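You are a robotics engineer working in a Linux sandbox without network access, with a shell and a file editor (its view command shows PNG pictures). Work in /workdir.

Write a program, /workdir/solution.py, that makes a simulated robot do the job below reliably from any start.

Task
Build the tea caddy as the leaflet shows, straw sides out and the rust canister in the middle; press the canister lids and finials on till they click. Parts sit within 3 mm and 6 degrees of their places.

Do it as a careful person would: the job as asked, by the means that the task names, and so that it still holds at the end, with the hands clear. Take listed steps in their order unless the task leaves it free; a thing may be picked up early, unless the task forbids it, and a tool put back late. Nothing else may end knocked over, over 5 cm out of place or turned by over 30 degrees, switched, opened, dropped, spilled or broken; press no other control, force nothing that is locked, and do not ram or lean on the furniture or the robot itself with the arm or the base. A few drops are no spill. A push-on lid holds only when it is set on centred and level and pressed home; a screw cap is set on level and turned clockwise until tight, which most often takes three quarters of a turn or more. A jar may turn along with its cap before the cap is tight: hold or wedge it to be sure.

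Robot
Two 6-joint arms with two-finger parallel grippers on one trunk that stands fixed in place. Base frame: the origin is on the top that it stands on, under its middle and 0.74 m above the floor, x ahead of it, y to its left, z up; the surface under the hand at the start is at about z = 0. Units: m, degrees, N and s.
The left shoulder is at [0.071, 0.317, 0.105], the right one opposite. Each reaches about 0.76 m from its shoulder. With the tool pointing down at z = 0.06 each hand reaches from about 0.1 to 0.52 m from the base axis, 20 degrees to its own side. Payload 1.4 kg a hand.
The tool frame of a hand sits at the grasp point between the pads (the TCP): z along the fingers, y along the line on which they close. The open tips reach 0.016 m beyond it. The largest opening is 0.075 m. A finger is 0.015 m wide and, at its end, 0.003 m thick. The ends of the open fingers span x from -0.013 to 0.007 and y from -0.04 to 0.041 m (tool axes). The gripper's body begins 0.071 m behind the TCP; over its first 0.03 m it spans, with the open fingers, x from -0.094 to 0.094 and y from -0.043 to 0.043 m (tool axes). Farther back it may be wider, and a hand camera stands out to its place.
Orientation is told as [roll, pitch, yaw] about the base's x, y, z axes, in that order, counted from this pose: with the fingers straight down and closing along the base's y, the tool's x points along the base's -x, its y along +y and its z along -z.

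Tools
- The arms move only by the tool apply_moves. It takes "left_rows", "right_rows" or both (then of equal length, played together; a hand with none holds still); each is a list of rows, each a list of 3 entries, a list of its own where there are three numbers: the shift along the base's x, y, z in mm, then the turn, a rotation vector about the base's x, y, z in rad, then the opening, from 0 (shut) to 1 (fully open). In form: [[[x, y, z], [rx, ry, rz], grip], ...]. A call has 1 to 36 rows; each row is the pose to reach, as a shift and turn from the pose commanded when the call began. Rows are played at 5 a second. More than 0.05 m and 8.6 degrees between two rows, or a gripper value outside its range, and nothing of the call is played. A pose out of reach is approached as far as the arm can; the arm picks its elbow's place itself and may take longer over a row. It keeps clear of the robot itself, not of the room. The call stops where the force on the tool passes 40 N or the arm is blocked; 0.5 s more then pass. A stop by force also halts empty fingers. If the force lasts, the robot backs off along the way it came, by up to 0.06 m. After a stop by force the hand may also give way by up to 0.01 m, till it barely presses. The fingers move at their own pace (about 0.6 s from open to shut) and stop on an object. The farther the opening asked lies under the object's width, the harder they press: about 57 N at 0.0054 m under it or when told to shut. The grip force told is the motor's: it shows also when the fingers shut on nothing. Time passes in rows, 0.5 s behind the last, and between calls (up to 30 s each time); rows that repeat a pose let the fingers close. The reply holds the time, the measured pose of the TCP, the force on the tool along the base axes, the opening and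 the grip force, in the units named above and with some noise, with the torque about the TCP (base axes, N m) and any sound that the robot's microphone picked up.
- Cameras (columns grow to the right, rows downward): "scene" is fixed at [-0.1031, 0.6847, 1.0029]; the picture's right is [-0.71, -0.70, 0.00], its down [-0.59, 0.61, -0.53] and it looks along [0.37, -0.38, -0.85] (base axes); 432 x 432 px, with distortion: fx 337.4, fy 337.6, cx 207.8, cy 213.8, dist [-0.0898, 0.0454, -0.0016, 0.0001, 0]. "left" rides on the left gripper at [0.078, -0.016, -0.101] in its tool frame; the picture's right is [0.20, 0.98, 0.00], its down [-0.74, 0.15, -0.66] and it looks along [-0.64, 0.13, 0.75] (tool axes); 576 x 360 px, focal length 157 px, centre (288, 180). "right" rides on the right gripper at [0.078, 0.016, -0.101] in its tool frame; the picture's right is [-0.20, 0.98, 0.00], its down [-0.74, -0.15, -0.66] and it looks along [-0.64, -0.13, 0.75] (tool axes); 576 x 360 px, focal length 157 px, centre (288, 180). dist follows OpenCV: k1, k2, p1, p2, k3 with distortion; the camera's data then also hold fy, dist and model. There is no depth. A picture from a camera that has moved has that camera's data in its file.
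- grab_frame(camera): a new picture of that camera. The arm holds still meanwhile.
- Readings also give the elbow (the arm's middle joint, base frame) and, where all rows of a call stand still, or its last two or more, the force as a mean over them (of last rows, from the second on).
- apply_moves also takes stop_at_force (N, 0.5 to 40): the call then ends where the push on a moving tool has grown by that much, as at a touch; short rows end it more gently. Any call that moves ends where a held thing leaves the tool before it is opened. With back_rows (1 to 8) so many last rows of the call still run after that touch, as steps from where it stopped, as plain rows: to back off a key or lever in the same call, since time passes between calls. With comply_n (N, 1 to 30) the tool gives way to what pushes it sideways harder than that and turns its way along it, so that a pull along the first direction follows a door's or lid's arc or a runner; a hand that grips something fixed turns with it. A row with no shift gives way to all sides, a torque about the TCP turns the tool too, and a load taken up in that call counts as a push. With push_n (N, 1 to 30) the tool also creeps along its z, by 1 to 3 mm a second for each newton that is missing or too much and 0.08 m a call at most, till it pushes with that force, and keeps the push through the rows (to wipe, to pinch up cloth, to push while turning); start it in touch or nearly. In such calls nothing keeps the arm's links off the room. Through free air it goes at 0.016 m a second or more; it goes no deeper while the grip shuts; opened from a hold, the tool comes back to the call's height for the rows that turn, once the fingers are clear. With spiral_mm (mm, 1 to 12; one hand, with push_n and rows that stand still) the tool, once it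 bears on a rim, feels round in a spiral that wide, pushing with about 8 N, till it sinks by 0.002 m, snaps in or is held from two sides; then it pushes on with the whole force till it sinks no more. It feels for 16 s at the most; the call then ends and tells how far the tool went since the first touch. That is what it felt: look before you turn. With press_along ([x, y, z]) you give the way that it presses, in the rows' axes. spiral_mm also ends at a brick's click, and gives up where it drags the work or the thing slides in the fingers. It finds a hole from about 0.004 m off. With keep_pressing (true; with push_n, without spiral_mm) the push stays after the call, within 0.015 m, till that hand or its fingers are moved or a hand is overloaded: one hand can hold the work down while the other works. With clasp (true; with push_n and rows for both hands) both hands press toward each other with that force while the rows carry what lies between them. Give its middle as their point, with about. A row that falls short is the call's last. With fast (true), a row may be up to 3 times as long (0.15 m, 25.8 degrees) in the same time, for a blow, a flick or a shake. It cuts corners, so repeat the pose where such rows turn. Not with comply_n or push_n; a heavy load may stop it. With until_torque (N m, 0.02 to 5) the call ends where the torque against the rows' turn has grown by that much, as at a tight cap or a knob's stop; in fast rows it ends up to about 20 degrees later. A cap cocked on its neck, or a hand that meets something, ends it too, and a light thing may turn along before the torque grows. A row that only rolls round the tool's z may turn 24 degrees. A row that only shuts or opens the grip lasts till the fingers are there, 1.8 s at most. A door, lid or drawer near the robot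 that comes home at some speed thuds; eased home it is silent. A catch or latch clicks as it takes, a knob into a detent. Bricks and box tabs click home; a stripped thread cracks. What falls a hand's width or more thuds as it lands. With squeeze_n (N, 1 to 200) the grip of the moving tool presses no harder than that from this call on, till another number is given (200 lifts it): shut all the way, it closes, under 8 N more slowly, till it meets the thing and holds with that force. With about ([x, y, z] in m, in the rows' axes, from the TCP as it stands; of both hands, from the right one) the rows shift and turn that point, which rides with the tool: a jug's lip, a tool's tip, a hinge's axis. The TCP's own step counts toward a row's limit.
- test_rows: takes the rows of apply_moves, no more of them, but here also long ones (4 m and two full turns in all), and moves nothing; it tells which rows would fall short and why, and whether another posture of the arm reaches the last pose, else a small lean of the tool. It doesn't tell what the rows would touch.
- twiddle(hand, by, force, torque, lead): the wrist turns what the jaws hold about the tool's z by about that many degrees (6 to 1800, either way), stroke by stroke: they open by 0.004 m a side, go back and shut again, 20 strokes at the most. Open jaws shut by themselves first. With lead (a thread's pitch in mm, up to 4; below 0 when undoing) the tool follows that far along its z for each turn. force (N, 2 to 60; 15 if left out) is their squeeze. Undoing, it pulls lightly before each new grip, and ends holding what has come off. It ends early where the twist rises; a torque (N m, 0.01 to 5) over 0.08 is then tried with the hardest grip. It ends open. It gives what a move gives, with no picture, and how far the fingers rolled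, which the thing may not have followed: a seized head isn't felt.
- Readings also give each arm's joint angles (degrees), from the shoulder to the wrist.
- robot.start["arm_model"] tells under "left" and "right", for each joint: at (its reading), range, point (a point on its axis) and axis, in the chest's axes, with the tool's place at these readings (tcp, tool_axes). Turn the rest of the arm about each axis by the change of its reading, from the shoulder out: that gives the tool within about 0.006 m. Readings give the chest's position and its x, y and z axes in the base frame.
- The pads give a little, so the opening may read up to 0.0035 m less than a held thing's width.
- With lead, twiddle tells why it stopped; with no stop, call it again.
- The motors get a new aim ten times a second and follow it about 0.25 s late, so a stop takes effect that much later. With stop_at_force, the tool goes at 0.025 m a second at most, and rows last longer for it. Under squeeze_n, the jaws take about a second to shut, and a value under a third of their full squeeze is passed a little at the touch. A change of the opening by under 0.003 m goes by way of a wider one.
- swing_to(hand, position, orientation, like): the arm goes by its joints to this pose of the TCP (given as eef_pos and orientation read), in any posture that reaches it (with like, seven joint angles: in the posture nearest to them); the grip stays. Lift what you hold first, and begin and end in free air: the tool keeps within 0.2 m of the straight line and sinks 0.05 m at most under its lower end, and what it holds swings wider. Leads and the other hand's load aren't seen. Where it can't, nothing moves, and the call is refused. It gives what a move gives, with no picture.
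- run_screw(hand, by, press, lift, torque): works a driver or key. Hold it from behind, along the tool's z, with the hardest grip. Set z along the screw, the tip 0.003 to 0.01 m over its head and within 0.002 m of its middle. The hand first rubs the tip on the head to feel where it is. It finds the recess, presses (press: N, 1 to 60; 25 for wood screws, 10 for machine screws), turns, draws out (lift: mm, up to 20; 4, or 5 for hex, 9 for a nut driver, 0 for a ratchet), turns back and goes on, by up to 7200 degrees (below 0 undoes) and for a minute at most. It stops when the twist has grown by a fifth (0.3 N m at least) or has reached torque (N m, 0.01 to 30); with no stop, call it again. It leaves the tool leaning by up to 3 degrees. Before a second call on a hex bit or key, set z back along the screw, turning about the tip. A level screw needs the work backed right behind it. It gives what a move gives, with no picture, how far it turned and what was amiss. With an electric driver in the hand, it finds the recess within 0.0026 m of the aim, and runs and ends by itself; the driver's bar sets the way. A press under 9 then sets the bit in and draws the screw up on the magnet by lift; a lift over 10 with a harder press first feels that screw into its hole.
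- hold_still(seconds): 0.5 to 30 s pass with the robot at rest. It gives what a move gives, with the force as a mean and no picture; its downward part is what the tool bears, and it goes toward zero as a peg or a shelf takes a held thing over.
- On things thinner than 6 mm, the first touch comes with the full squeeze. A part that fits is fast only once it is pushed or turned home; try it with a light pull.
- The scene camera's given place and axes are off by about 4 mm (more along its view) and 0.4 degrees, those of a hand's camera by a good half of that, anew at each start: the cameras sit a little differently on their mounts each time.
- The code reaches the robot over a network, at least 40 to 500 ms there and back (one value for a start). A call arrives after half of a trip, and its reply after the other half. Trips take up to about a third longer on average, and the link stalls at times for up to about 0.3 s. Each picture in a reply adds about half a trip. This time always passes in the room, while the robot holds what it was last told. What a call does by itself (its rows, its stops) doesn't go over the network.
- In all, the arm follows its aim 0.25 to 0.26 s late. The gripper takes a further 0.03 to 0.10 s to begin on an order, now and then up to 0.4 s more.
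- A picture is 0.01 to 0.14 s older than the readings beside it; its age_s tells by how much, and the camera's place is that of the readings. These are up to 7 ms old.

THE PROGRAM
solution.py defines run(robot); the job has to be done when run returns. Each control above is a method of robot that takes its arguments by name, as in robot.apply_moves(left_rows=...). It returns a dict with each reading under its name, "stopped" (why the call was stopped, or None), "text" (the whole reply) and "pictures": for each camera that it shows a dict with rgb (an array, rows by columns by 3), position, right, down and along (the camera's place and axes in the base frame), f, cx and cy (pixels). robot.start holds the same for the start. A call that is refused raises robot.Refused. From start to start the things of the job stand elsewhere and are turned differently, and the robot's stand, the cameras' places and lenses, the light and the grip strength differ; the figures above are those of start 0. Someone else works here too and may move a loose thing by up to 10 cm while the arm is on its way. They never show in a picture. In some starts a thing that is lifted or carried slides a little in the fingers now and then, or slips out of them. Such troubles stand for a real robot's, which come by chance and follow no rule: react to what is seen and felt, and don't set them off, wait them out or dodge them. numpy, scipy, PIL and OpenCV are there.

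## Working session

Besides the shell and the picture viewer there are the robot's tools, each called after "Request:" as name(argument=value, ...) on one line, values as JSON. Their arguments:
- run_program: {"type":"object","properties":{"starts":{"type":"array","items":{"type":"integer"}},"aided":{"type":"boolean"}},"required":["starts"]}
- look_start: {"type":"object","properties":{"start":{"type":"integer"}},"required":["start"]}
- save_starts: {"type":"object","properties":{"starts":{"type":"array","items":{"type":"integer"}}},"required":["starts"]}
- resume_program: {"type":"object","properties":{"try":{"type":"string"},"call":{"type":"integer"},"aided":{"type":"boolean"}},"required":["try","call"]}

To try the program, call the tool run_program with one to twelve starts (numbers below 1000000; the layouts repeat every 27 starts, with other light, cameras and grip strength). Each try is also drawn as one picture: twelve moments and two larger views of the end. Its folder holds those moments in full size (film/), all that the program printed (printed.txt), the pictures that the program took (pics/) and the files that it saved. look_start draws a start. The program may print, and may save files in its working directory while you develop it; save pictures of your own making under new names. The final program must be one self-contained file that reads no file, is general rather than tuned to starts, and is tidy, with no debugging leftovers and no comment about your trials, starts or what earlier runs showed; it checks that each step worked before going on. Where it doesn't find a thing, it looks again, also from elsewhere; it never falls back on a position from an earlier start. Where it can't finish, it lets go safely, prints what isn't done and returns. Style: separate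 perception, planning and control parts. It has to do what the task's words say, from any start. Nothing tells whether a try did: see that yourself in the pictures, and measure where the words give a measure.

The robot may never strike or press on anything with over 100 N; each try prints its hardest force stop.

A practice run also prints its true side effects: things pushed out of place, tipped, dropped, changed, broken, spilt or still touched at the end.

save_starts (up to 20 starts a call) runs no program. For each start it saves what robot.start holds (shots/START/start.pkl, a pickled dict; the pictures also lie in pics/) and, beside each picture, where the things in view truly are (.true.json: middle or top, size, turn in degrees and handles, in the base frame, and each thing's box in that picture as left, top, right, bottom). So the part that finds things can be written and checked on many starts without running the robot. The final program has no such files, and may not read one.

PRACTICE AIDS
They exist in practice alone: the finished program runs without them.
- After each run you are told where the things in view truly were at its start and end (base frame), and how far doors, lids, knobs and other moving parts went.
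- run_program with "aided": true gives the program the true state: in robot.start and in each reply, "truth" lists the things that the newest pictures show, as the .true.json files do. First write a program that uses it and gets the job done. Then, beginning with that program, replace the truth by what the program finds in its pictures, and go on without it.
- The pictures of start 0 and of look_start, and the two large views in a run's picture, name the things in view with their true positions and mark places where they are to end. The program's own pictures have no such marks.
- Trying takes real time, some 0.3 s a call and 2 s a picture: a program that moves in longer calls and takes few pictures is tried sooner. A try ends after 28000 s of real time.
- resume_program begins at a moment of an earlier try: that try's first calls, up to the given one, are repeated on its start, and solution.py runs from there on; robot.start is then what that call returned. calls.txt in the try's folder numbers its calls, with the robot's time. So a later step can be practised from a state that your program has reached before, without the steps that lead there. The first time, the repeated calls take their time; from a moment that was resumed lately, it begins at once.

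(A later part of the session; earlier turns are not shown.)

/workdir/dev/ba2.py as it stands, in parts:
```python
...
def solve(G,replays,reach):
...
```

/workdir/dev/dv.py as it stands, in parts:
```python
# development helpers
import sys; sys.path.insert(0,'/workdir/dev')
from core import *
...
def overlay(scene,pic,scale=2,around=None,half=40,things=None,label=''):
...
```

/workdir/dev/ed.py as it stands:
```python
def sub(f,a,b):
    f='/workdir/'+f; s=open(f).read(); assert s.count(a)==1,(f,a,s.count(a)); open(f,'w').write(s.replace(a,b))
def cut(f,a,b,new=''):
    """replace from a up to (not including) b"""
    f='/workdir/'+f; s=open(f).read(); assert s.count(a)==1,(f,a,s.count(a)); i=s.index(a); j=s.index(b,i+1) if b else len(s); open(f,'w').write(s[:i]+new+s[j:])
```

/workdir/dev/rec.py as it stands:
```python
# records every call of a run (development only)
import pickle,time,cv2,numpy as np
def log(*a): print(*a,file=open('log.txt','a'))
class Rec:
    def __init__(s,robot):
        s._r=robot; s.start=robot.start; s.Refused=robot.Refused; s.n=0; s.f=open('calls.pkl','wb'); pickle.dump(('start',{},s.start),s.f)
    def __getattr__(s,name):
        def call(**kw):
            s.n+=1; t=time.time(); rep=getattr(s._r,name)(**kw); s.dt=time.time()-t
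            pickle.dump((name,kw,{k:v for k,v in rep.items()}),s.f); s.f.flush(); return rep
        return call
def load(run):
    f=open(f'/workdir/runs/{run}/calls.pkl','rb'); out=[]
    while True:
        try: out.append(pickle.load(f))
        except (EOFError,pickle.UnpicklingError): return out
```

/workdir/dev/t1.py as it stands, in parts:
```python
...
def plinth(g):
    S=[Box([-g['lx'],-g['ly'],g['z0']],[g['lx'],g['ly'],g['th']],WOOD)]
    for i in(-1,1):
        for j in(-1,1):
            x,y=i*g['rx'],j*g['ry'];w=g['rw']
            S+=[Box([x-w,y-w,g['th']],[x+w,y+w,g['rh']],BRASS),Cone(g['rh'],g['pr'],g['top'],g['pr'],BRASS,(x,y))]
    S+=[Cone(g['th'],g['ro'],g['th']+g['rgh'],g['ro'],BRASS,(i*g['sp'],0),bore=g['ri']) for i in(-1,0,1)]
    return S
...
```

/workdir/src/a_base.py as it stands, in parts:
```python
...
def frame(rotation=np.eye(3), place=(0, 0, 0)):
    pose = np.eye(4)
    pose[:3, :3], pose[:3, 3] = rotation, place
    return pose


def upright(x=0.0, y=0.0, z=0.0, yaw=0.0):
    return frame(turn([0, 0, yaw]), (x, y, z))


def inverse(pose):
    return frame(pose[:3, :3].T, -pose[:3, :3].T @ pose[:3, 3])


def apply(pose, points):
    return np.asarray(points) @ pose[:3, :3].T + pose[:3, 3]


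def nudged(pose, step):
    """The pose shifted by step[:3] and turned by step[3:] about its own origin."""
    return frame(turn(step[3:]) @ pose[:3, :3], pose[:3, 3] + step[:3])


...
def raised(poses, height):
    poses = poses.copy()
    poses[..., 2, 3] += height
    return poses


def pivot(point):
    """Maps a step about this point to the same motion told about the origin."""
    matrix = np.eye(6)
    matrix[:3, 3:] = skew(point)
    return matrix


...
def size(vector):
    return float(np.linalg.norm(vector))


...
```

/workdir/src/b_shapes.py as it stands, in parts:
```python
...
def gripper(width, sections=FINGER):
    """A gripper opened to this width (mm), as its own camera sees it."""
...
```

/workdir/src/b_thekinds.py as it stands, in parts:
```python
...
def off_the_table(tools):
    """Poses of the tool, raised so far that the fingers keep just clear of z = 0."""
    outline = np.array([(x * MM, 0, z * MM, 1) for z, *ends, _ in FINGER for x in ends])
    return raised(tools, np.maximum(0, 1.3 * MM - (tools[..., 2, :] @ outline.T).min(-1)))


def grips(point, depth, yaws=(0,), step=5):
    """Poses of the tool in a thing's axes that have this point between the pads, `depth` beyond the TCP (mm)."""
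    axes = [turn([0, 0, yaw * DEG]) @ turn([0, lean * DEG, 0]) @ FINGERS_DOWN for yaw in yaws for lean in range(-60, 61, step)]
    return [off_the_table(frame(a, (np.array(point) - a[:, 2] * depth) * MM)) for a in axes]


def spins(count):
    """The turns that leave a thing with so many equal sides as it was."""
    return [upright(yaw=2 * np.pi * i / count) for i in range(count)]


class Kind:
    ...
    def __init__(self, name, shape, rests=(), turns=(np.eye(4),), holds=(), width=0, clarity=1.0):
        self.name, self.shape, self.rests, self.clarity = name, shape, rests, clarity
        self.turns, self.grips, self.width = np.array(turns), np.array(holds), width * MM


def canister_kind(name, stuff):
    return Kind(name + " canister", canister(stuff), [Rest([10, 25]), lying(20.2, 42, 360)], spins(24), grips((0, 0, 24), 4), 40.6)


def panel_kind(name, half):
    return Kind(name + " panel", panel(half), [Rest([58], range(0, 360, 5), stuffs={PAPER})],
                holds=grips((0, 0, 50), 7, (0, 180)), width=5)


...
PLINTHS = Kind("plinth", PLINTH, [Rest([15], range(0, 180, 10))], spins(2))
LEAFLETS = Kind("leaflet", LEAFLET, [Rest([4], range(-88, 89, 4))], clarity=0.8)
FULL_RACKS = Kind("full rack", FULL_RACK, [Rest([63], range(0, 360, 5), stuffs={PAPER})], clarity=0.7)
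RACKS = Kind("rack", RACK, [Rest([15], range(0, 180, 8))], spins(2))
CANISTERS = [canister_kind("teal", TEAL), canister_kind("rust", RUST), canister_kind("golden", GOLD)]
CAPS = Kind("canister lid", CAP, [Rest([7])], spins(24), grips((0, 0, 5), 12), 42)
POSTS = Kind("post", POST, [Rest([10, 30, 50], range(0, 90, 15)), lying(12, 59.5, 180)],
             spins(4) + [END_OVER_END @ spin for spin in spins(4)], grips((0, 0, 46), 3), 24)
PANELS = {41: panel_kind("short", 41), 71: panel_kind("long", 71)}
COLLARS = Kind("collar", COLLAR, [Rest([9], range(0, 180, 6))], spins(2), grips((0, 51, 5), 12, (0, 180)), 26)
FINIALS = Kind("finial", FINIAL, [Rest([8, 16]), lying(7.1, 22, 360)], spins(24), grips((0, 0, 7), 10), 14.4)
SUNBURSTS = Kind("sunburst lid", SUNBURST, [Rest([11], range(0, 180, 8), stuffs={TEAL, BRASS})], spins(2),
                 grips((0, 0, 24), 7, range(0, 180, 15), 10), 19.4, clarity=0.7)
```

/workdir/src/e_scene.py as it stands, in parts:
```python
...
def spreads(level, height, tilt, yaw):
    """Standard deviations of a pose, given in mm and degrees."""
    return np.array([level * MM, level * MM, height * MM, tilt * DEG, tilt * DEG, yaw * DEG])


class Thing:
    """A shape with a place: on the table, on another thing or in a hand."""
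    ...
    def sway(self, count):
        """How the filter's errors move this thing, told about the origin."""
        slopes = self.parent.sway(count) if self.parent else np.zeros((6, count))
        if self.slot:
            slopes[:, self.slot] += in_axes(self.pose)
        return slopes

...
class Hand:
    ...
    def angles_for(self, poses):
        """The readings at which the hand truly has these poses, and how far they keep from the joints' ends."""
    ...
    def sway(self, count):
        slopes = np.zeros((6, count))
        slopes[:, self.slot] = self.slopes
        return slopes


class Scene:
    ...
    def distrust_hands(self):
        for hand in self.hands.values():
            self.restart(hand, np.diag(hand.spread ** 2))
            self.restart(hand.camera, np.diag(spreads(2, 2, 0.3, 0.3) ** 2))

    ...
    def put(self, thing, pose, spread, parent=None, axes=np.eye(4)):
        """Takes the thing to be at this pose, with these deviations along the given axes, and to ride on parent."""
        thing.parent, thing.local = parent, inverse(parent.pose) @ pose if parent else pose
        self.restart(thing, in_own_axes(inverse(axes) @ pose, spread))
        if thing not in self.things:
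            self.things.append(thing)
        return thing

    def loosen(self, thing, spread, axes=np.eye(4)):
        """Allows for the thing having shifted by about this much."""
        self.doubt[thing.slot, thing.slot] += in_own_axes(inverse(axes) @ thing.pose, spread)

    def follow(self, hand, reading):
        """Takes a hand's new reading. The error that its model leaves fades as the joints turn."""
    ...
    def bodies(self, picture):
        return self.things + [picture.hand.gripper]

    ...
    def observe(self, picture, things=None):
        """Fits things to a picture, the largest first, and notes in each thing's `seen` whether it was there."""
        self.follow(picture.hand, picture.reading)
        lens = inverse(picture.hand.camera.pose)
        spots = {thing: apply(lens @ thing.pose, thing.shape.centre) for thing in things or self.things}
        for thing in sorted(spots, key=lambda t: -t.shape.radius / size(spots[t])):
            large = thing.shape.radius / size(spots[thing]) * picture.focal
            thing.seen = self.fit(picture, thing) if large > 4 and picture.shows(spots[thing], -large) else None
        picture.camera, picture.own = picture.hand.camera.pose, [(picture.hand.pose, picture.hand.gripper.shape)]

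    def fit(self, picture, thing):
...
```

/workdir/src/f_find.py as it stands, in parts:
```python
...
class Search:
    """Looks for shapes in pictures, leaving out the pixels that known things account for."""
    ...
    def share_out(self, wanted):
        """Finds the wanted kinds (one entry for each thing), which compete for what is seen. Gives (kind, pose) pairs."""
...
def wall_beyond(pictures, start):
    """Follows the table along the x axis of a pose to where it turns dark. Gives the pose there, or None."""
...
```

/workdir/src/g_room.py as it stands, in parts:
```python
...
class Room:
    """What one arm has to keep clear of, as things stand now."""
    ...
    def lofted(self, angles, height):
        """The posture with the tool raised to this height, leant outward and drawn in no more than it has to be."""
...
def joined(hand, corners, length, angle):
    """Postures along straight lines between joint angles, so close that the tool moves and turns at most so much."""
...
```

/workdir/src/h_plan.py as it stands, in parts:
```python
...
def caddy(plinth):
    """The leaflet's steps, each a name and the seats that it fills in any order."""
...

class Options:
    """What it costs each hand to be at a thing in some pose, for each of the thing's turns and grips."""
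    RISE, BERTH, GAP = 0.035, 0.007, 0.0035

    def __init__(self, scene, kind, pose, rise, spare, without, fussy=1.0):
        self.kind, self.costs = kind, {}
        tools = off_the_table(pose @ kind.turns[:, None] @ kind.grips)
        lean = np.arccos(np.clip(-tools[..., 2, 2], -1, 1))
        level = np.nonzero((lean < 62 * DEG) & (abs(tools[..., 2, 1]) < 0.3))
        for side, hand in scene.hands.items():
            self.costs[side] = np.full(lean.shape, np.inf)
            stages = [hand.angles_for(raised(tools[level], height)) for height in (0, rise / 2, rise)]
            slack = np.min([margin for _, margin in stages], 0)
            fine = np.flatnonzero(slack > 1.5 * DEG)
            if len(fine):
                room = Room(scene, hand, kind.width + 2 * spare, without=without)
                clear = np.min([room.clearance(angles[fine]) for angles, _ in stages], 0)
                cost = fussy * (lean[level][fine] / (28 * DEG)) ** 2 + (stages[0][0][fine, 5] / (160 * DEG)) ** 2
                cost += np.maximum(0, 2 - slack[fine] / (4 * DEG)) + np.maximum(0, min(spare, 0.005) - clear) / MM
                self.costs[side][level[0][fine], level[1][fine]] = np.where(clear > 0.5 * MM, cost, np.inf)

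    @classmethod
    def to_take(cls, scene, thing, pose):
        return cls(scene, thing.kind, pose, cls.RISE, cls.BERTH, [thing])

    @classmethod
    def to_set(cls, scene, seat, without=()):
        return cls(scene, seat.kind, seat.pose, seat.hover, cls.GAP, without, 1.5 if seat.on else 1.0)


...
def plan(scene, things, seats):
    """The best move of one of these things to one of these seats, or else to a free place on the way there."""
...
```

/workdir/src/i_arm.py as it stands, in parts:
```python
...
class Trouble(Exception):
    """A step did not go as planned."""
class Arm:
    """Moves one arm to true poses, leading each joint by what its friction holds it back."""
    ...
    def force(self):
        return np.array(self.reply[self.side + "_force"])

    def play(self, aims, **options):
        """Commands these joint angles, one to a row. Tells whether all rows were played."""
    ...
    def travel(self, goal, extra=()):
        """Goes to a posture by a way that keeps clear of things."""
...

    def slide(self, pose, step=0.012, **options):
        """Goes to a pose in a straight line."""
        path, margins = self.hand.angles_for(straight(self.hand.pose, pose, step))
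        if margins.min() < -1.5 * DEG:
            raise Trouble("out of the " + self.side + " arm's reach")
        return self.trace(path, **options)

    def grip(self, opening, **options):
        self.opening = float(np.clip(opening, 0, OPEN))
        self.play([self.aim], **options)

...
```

View /workdir/v/a.png

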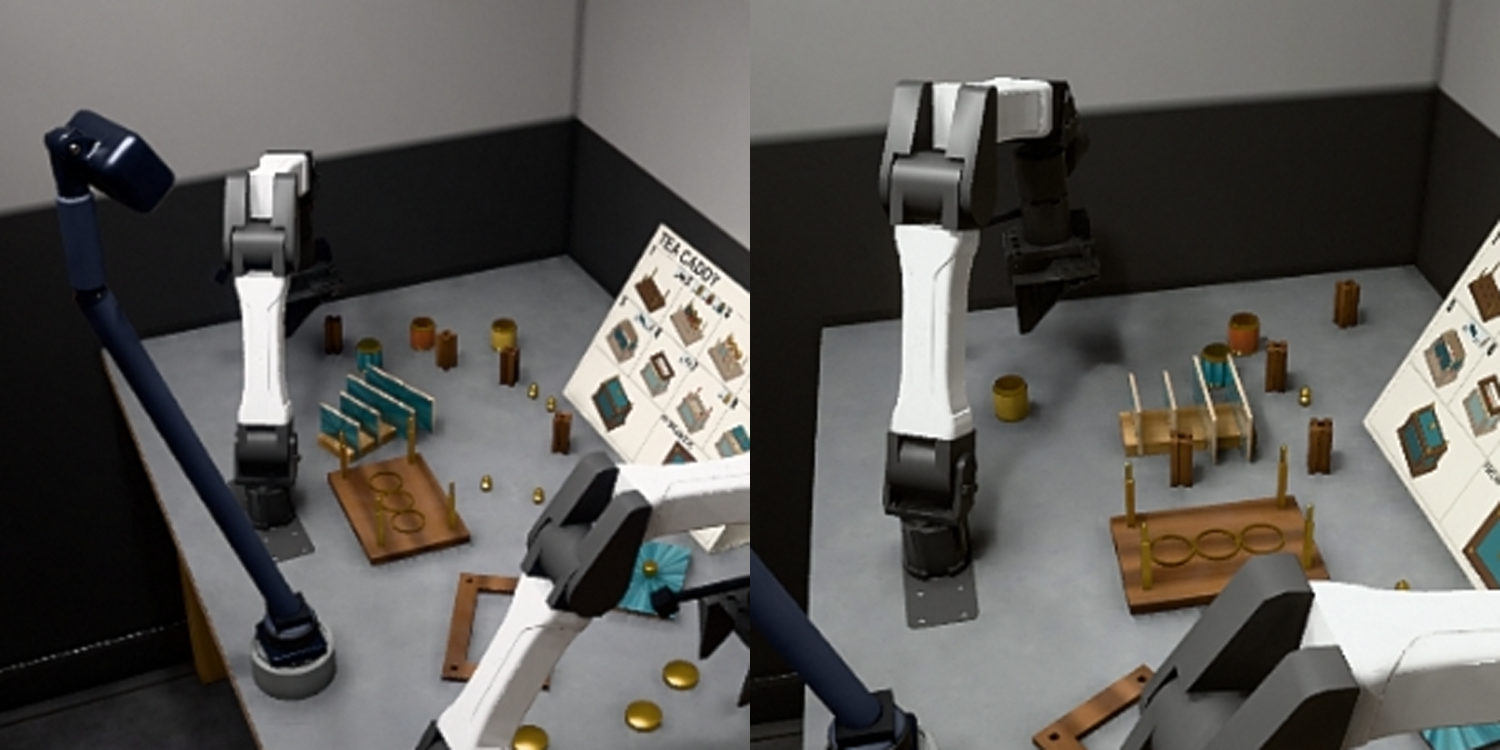

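```bash
cd /workdir; . ./env.sh; python - <<'E'
import sys; sys.path.insert(0,'/workdir/dev')
from ed import *
f='src/b_thekinds.py'
sub(f,'def grips(point, depth, yaws=(0,), step=5):','def grips(point, depth, yaws=(0,), step=5, cost=0.0):')
sub(f,'''`depth` beyond the TCP (mm)."""''','''`depth` beyond the TCP (mm)."""''')
sub(f,'return [off_the_table(frame(a, (np.array(point) - a[:, 2] * depth) * MM)) for a in axes]','return [(off_the_table(frame(a, (np.array(point) - a[:, 2] * depth) * MM)), cost) for a in axes]')
sub(f,'''        self.turns, self.grips, self.width = np.array(turns), np.array(holds), width * MM
''','''        self.turns, self.width = np.array(turns), width * MM
        self.grips, self.costs = np.array([pose for pose, _ in holds]), np.array([cost for _, cost in holds])
''')
sub(f,'''spins(24), grips((0, 0, 24), 4), 40.6)''','''spins(24),
                grips((0, 0, 24), 4) + grips((0, 0, 30), 11, cost=2)[:6], 40.6)''')
sub(f,'grips((0, 0, 46), 3), 24)','''
             grips((0, 0, 42), 3) + grips((0, 0, 27), 0, cost=1) + grips((0, 0, 52), 11, cost=2), 24)''')
sub(f,'holds=grips((0, 0, 50), 7, (0, 180)), width=5','holds=grips((0, 0, 50), 7, (0, 180)) + grips((0, 0, 38), 2, (0, 180), cost=1), width=5')
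sub('src/h_plan.py','''                cost += np.maximum(0, 2''','''                cost += kind.costs[level[1][fine]] / 2 + np.maximum(0, 2''')
sub('src/h_plan.py','''            stages = [hand.angles_for(raised(tools[level], height)) for height in (0, rise / 2, rise)]''','''            stages = [hand.angles_for(withdrawn(tools[level], rise * share, upward)) for share in (0, 0.5, 1)]''')
sub('src/h_plan.py','without, fussy=1.0):','without, upward, fussy=1.0):')
sub('src/h_plan.py','cls.BERTH, [thing])','cls.BERTH, [thing], pose[2, 3] > 0.003)')
sub('src/h_plan.py','cls.GAP, without, 1.5','cls.GAP, without, True, 1.5')
sub('src/h_plan.py','''class Options:''','''def withdrawn(tools, height, upward):
    """Poses of the tool raised by this height; unless straight upward, a leaning tool also draws back."""
    tools = raised(tools, height)
    tools[..., :2, 3] -= tools[..., :2, 2] * height * (not upward)
    return tools


class Options:''')
E
python - <<'E'
import sys; sys.path.insert(0,'/workdir/dev')
from core import *
print([np.degrees(np.arctan2(g[0,2],-g[2,2])).round() for g,_ in grips((0,0,30),11)][:8],[g[2,0].round(2) for g,_ in grips((0,0,30),11)][:8])
E
cat > src/j_job.py <<'E'


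class Builder:
    """Takes parts, sets them down and presses them home, looking before and after each."""

    def __init__(self, robot):
        self.scene = Scene(robot.start)
        self.arms = {side: Arm(robot, self.scene, side) for side in self.scene.hands}
        self.plinth = None

    def look(self, arm):
        picture = arm.look()
        if not arm.load:
            self.scene.observe(picture, [arm.hand.gripper])
        self.scene.observe(picture)
        return picture

    def park(self, arm):
        if size(arm.hand.angles - PARKED[arm.side]) > 0.2:
            arm.travel(PARKED[arm.side])

    def ready(self, side):
        """The arm of this side, with the other one out of its way."""
        for other in self.arms.values():
            if other.side != side:
                self.park(other)
        return self.arms[side]

    def take(self, arm, thing, grip):
        hand, kind = arm.hand, thing.kind

        def tool(height):
            return withdrawn(off_the_table(thing.pose @ grip), height, thing.pose[2, 3] > 0.003)

        arm.opening = kind.width + 2 * Options.BERTH
        arm.reach(tool(Options.RISE))
        for height in (Options.RISE, 0):
            arm.slide(tool(height), 0.008)
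            self.look(arm)
            trace("take", self, arm, thing, tool(height))
            if not thing.seen:
                raise Trouble("the " + kind.name + " is not where it was")
        arm.settle(tool(0), 0.8 * MM)
        arm.grip(0)
        trace("gripped", self, arm, thing, tool(0))
        if not kind.width - 5 * MM < hand.width < kind.width + 2 * MM:
            raise Trouble("the " + kind.name + " is not between the fingers")
        local = inverse(hand.pose) @ thing.pose
        across = local[:3, :3] @ grip[:3, 1]
        local = nudged(local @ grip, np.r_[0, 0, 0, np.cross(across, (0, 1, 0))])
        local[1, 3] = 0
        self.scene.put(thing, hand.pose @ local @ inverse(grip), np.array([0.6 * MM, 0.25 * MM, 0.5 * MM, 0.4 * DEG, 0.7 * DEG, 0.4 * DEG]),
                       hand, hand.pose)
        arm.load = thing
        arm.slide(raised(hand.pose, 0.006), 0.003)
        arm.slide(withdrawn(hand.pose, 0.02, thing.pose[2, 3] > 0.009), 0.006)
        self.look(arm)
        trace("lifted", self, arm, thing, hand.pose)

    def set_down(self, arm, seat, spin):
        hand, thing = arm.hand, arm.load

        def tool(height):
            return raised((seat.entry if height > 0.02 else seat.pose) @ spin, height) @ inverse(thing.local)

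        def height():
            return thing.pose[2, 3] - (seat.pose @ spin)[2, 3]

        arm.reach(tool(seat.hover + 0.004))
        self.scene.loosen(thing, spreads(0.3, 1, 0.7, 0.3))
        self.look(arm)
        trace("hover", self, arm, thing, tool(seat.hover))
        for catch in seat.catches:
            for _ in range(2):
                arm.settle(tool(catch + 0.003), 0.3 * MM, thing.local[:3, 3])
                self.look(arm)
                trace("entry", self, arm, thing, tool(catch + 0.003))
            arm.settle(tool(catch + 0.003), 0.3 * MM, thing.local[:3, 3])
            trace("entry2", self, arm, thing, tool(catch + 0.003))
            for h in (catch, catch - 0.003, catch - 0.005):
                arm.slide(tool(h), 0.0015, free=False)
                trace("down %.1f" % (h / MM), self, arm, thing, tool(h))
            if height() > max(catch - 0.003, 0.002):
                self.look(arm)
                trace("stuck", self, arm, thing, tool(height()))
                arm.play([arm.hand.angles + arm.droop] * 3, push_n=8, spiral_mm=3, press_along=[0, 0, -1])
                trace("spiral", self, arm, thing, tool(0))
        arm.slide(tool(0.002), 0.005, free=False)
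        trace("down 2", self, arm, thing, tool(0.002))
        arm.slide(tool(-0.002), 0.0015, free=False)
        trace("down -2", self, arm, thing, tool(-0.002))
        if seat.clicks:
            for h in (-4, -7, -10, -13, -16):
                arm.slide(tool(h * MM), 0.0015, free=False)
                trace("press %d" % h, self, arm, thing, tool(0))
                if "click" in arm.reply["text"]:
                    break
            arm.aim = hand.angles + arm.droop
        if seat.on:
            self.scene.loosen(self.plinth, spreads(0.5, 0, 0, 0.3))
        self.look(arm)
        trace("seated", self, arm, thing, tool(0))
        arm.grip(thing.kind.width + 2 * Options.GAP)
        arm.load = None
        self.scene.put(thing, thing.pose, spreads(0.6, 1, 1, 1.5), seat.base)
        arm.slide(raised(hand.pose, 0.03), 0.008)
        self.look(arm)
        trace("left", self, arm, thing, hand.pose)
        trace("off seat", self, arm, thing, gap(seat.pose @ spin, thing.pose))


PARKED = {"left": np.array([-70, -25, 95, 75, 90, 0]) * DEG, "right": np.array([50, -25, 95, 75, 90, 0]) * DEG}


# =============================================================================
# The job
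# =============================================================================

VIEWS = [("left", posture) for posture in (
    (-90, -20, 100, 80, 40, 80), (-60, -10, 110, 70, 50, 100), (-40, -10, 90, 80, 40, 100), (-40, -20, 120, 80, 50, 80),
    (20, -20, 100, 80, 100, 50), (50, -30, 100, 70, 100, -100), (-20, 10, 90, 80, 130, -80), (-70, -20, 100, 80, 70, -80))] \
    + [("right", posture) for posture in (
        (20, 0, 90, 80, 40, 20), (-60, 0, 100, 80, 40, 100), (-30, -30, 110, 70, 60, -90), (70, -10, 100, 80, 130, -100))]
ON_TABLE = spreads(3, 0.05, 0.03, 2)


class Job(Builder):
    def __init__(self, robot):
        super().__init__(robot)
        self.pictures, self.steps = [], None

    def refit(self):
        """Fits the arms' errors and all places anew to the pictures of the survey."""
        scene, readings = self.scene, {hand: hand.reading for hand in self.scene.hands.values()}
        scene.distrust_hands()
        for thing in scene.things:
            scene.put(thing, thing.pose, ON_TABLE)
        for picture in self.pictures:
            scene.observe(picture, [picture.hand.gripper])
            scene.observe(picture)
        for picture in self.pictures:
            scene.locate(picture)
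        for hand, reading in readings.items():
            scene.follow(hand, reading)

    def find(self, kinds):
        found = Search(self.pictures, self.scene.things).share_out(kinds)
        things = [self.scene.put(Thing(kind), pose, ON_TABLE) for kind, pose in found]
        self.refit()
        return things

    def take_bearings(self):
        guesses = [(*guess, picture) for picture in self.pictures for guess in Search([picture]).guesses(PLINTH, PLINTHS.rests[0], 1)]
        _, pose, first = max(guesses, key=lambda guess: guess[0])
        self.plinth = self.scene.put(Thing(PLINTHS), pose, spreads(12, 0.05, 0.03, 5))
        for picture in [first] + self.pictures:
            self.scene.observe(picture, [picture.hand.gripper])
            self.scene.observe(picture)
        self.refit()
        self.find([LEAFLETS])

    def survey(self):
        for side, posture in VIEWS:
            arm = self.arms[side]
            if arm.hand.pose[2, 3] < 0.14:
                arm.trace(joined(arm.hand, [arm.hand.angles, Room(self.scene, arm.hand, OPEN).lofted(arm.hand.angles, 0.17)], 0.02, 7 * DEG)[1:])
            try:
                arm.travel(np.array(posture) * DEG, [(np.eye(4), CLUTTER)])
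            except Trouble as trouble:
                trace("skip view %s" % trouble)
                continue
            self.pictures.append(self.look(arm))
            if len(self.pictures) == 4:
                self.take_bearings()
        self.refit()
        self.find([COLLARS, SUNBURSTS, FULL_RACKS])
        self.find(CANISTERS + [CAPS] * 3 + [POSTS] * 4 + [FINIALS] * 4)
        for thing in list(self.scene.things):
            if thing.kind is LEAFLETS:
                walls = [thing.pose @ upright(0.19), wall_beyond(self.pictures, thing.pose @ upright(-0.3, 0.3, 0, np.pi / 2))]
                self.scene.walls = [(pose, WALL) for pose in walls if pose is not None]
            if thing.kind is FULL_RACKS:
                thing.kind, thing.shape = RACKS, RACK
                for half, y, z in SLOTS:
                    self.scene.put(Thing(PANELS[half]), thing.pose @ upright(0, y * MM, z * MM), spreads(0.7, 0.2, 0.5, 0.5), thing)
        self.steps = caddy(self.plinth)

    def build(self):
        for name, seats in self.steps:
            while not all(seat.done for seat in seats):
                trace("checkpoint", self)
                empty = [seat for seat in seats if not seat.done]
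                used = [seat.part for _, others in self.steps for seat in others]
                things = [thing for thing in self.scene.things if thing not in used and any(thing.kind is seat.kind for seat in empty)]
                move = plan(self.scene, things, empty)
                trace("move", self, move)
                arm = self.ready(move.side)
                self.take(arm, move.thing, move.grip)
                self.set_down(arm, move.seat, move.spin)
                move.seat.part, move.seat.done = move.thing, True


def run(robot):
    job = Job(robot)
    job.survey()
    job.build()
E
python - <<'E'
import sys; sys.path.insert(0,'/workdir/dev')
from ed import *
sub('src/e_scene.py','''        picture.camera, picture.own = picture.hand.camera.pose, [(picture.hand.pose, picture.hand.gripper.shape)]
''','''        self.locate(picture)

    def locate(self, picture):
        """Notes in a picture where its camera and its own gripper were."""
        self.follow(picture.hand, picture.reading)
        picture.camera, picture.own = picture.hand.camera.pose, [(picture.hand.pose, picture.hand.gripper.shape)]
''')
sub('src/i_arm.py','''    def slide(self''','''    def reach(self, pose):
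        self.travel(self.hand.angles_for(pose)[0][0])

    def settle(self, pose, tolerance, point=(0, 0, 0)):
        """Goes to a pose, and tries again while this point of the tool misses its place sideways."""
        for _ in range(4):
            miss = apply(pose, point) - apply(self.hand.pose, point)
            if size(miss * (1, 1, 0.4)) < tolerance and size(gap(self.hand.pose, pose)[3:]) < 0.4 * DEG:
                break
            self.slide(pose, 0.006)

    def slide(self''')
E
cat > dev/tr.py <<'E'
# tracing, recording and checkpoints for development runs
import core,pickle,copyreg,time,os,numpy as np,cv2,traceback
from core import *
from rec import Rec,log
from dv import overlay
np.set_printoptions(linewidth=220,suppress=True,precision=1,floatmode='fixed')
KINDS={k.name:k for k in [v for v in vars(core).values() if isinstance(v,Kind)]+CANISTERS+list(PANELS.values())}
def kind_named(n): return KINDS[n]
copyreg.pickle(Kind,lambda k:(kind_named,(k.name,)))
R=None; LAST={}
_look=Arm.look
def look(self): p=_look(self); LAST[self.side]=p; p.n=R.n; return p
Arm.look=look
def sd(sc,a,b):
    n=len(sc.doubt); J=np.linalg.solve(pivot(a.pose[:3,3]),a.sway(n)-b.sway(n)); return np.sqrt(np.diag(J@sc.doubt@J.T))*np.r_[[1000]*3,[1/DEG]*3]
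def trace(tag,job=None,arm=None,thing=None,pose=None):
    U=np.r_[[1000]*3,[1/DEG]*3]
    if tag=='checkpoint':
        rb={s:(a.robot,a.reply) for s,a in job.arms.items()}; P=job.pictures; job.pictures=[]
        for a in job.arms.values(): a.robot=None; a.reply={k:v for k,v in a.reply.items() if k!='pictures'}
        pickle.dump(job,open(f'cp{R.n}.pkl','wb')); job.pictures=P
        for s,a in job.arms.items(): a.robot,a.reply=rb[s]
        log(f'== checkpoint {R.n} t={max(a.reply["time"] for a in job.arms.values()):.0f} cpu={time.process_time():.0f} real={time.time()-T0:.0f}'); return
    if tag=='move':
        m=arm; log('move',m and (m.side,m.thing.kind.name,(m.thing.pose[:3,3]*1000).round(),'to',(m.seat.pose[:3,3]*1000).round(),'relay'*(not m.seat.on),'cost %.1f lean %.0f'%(m.cost,np.degrees(np.arccos(-m.grip[2,2].clip(-1,1)))))); return
    if thing is None: log(R.n,tag); return
    if pose.shape==(6,): log(R.n,tag,pose*U); return
    h=arm.hand; e=gap(pose@thing.local,h.pose@thing.local) if arm.load is thing else gap(pose,h.pose); s=f'{R.n} {tag:9s} err {e*U} F {arm.force.round().astype(int)} w {h.width*1000:.1f}'
    p=LAST.get(arm.side)
    if p is not None and p.n==R.n:
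        L=getattr(thing,'last',{}); s+=f" seen {thing.seen} {L.get('share',0):.2f}/{L.get('contrast',0):.2f}/{L.get('chi',0):.0f}/n{L.get('n',0)}"
        if arm.load is thing: s+=f" in {thing.local[:3,3]*1000} sd {sd(job.scene,thing,job.plinth)[:3]} pl {job.plinth.seen}"
        miss=[t.kind.name for t in job.scene.things if t.seen is False and size(t.pose[:3,3]-h.pose[:3,3])<.2]
        if miss: s+=' miss '+','.join(miss)
        os.makedirs('ov',exist_ok=True); cv2.imwrite(f'ov/{R.n:04d}.jpg',overlay(job.scene,p,4,apply(thing.pose,thing.shape.centre),70,[t for t in job.scene.bodies(p) if size(t.pose[:3,3]-h.pose[:3,3])<.2],f'{R.n} {tag}'),[1,92])
        pickle.dump((p.n,arm.side,p.camera,h.pose,h.width,[(t.kind.name,t.pose,t is arm.load) for t in job.scene.things]),open('views.pkl','ab'))
    else:
        t=arm.reply['text']; extra=[l for l in t.split('\n') if not any(l.startswith(k) for k in ('time','left_','right_','chest'))]
        if extra: s+=' | '+' / '.join(extra)[:260]
    log(s)
core.trace=trace
def start(robot,resume=None,then=None):
    global R,T0
    R=Rec(robot); T0=time.time()
    try:
        if resume:
            job=pickle.load(open(f'/workdir/runs/{resume[0]}/cp{resume[1]}.pkl','rb')); R.n=resume[1]
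            for a in job.arms.values(): a.robot=R
            for t in job.scene.things: t.shape=t.kind.shape
        else: job=Job(R); job.survey()
        (then or Job.build)(job)
    except Exception: log(traceback.format_exc()); print(traceback.format_exc()[-300:])
E
cat > solution.py <<'E'
import sys; sys.path.insert(0,'/workdir/dev')
import tr
def run(robot): tr.start(robot)
E
python -c "import solution"
```

```text
[np.float64(60.0), np.float64(55.0), np.float64(50.0), np.float64(45.0), np.float64(40.0), np.float64(35.0), np.float64(30.0), np.float64(25.0)] [np.float64(-0.87), np.float64(-0.82), np.float64(-0.77), np.float64(-0.71), np.float64(-0.64), np.float64(-0.57), np.float64(-0.5), np.float64(-0.42)]
```

Request:
run_program(starts=[0])

```text
start 0: the program ran to its end; ended at 678 s after 383 calls; force stops 0; side effects: none; picture: runs/009_start0/film.png
truly, at the start (base frame, m): caddy plinth middle [0.337, 0.208, 0.048], turned -24.0 degrees; teal tea canister middle [0.248, 0.655, 0.021], turned 79.0 degrees; rust tea canister middle [0.473, 0.558, 0.021], turned -1.0 degrees; golden tea canister middle [0.466, 0.636, 0.021], turned -29.0 degrees; grooved post middle [0.167, 0.587, 0.03], turned 61.0 degrees; grooved post middle [0.352, 0.724, 0.03], turned -54.0 degrees; grooved post middle [0.627, 0.568, 0.03], turned -30.0 degrees; grooved post middle [0.278, 0.373, 0.03], turned 7.0 degrees; short straw panel middle [0.199, 0.467, 0.035], turned -78.0 degrees; short straw panel middle [0.238, 0.476, 0.035], turned -78.0 degrees; long straw panel middle [0.277, 0.484, 0.035], turned -78.0 degrees; long straw panel middle [0.316, 0.492, 0.035], turned -78.0 degrees; caddy collar middle [0.302, -0.051, 0.005], turned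 -91.0 degrees; sunburst lid middle [0.45, -0.014, 0.016], turned -88.0 degrees; canister lid middle [0.328, -0.205, 0.006], turned 166.0 degrees; canister lid middle [0.57, -0.1, 0.006], turned -73.0 degrees
truly, at the end (base frame, m): caddy plinth middle [0.309, 0.16, 0.048], turned -37.0 degrees; teal tea canister middle [0.346, 0.132, 0.039], turned 1.0 degrees; rust tea canister middle [0.31, 0.16, 0.039], turned -73.0 degrees; golden tea canister middle [0.272, 0.188, 0.039], turned 7.0 degrees; grooved post middle [0.234, 0.174, 0.05], turned -104.0 degrees; grooved post middle [0.352, 0.724, 0.03], turned -54.0 degrees; grooved post middle [0.627, 0.568, 0.03], turned -30.0 degrees; grooved post middle [0.284, 0.287, 0.03], turned -24.0 degrees; short straw panel middle [0.199, 0.467, 0.035], turned -78.0 degrees; short straw panel middle [0.238, 0.476, 0.035], turned -78.0 degrees; long straw panel middle [0.277, 0.484, 0.035], turned -78.0 degrees; long straw panel middle [0.316, 0.492, 0.035], turned -78.0 degrees; caddy collar middle [0.302, -0.051, 0.005], turned -91.0 degrees; sunburst lid middle [0.45, -0.014, 0.016], turned -88.0 degrees; canister lid middle [0.272, 0.188, 0.061], turned -157.0 degrees; canister lid middle [0.31, 0.16, 0.061], turned -83.0 degrees
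Traceback (most recent call last):
  File "/workdir/dev/tr.py", line 51, in start
    (then or Job.build)(job)
    ~~~~~~~~~~~~~~~~~~~^^^^^
  File "/workdir/dev/_all.py", line 1561, in build
  File "/workdir/dev/_all.py", line 1405, in take
core.Trouble: the post is not where it was
```

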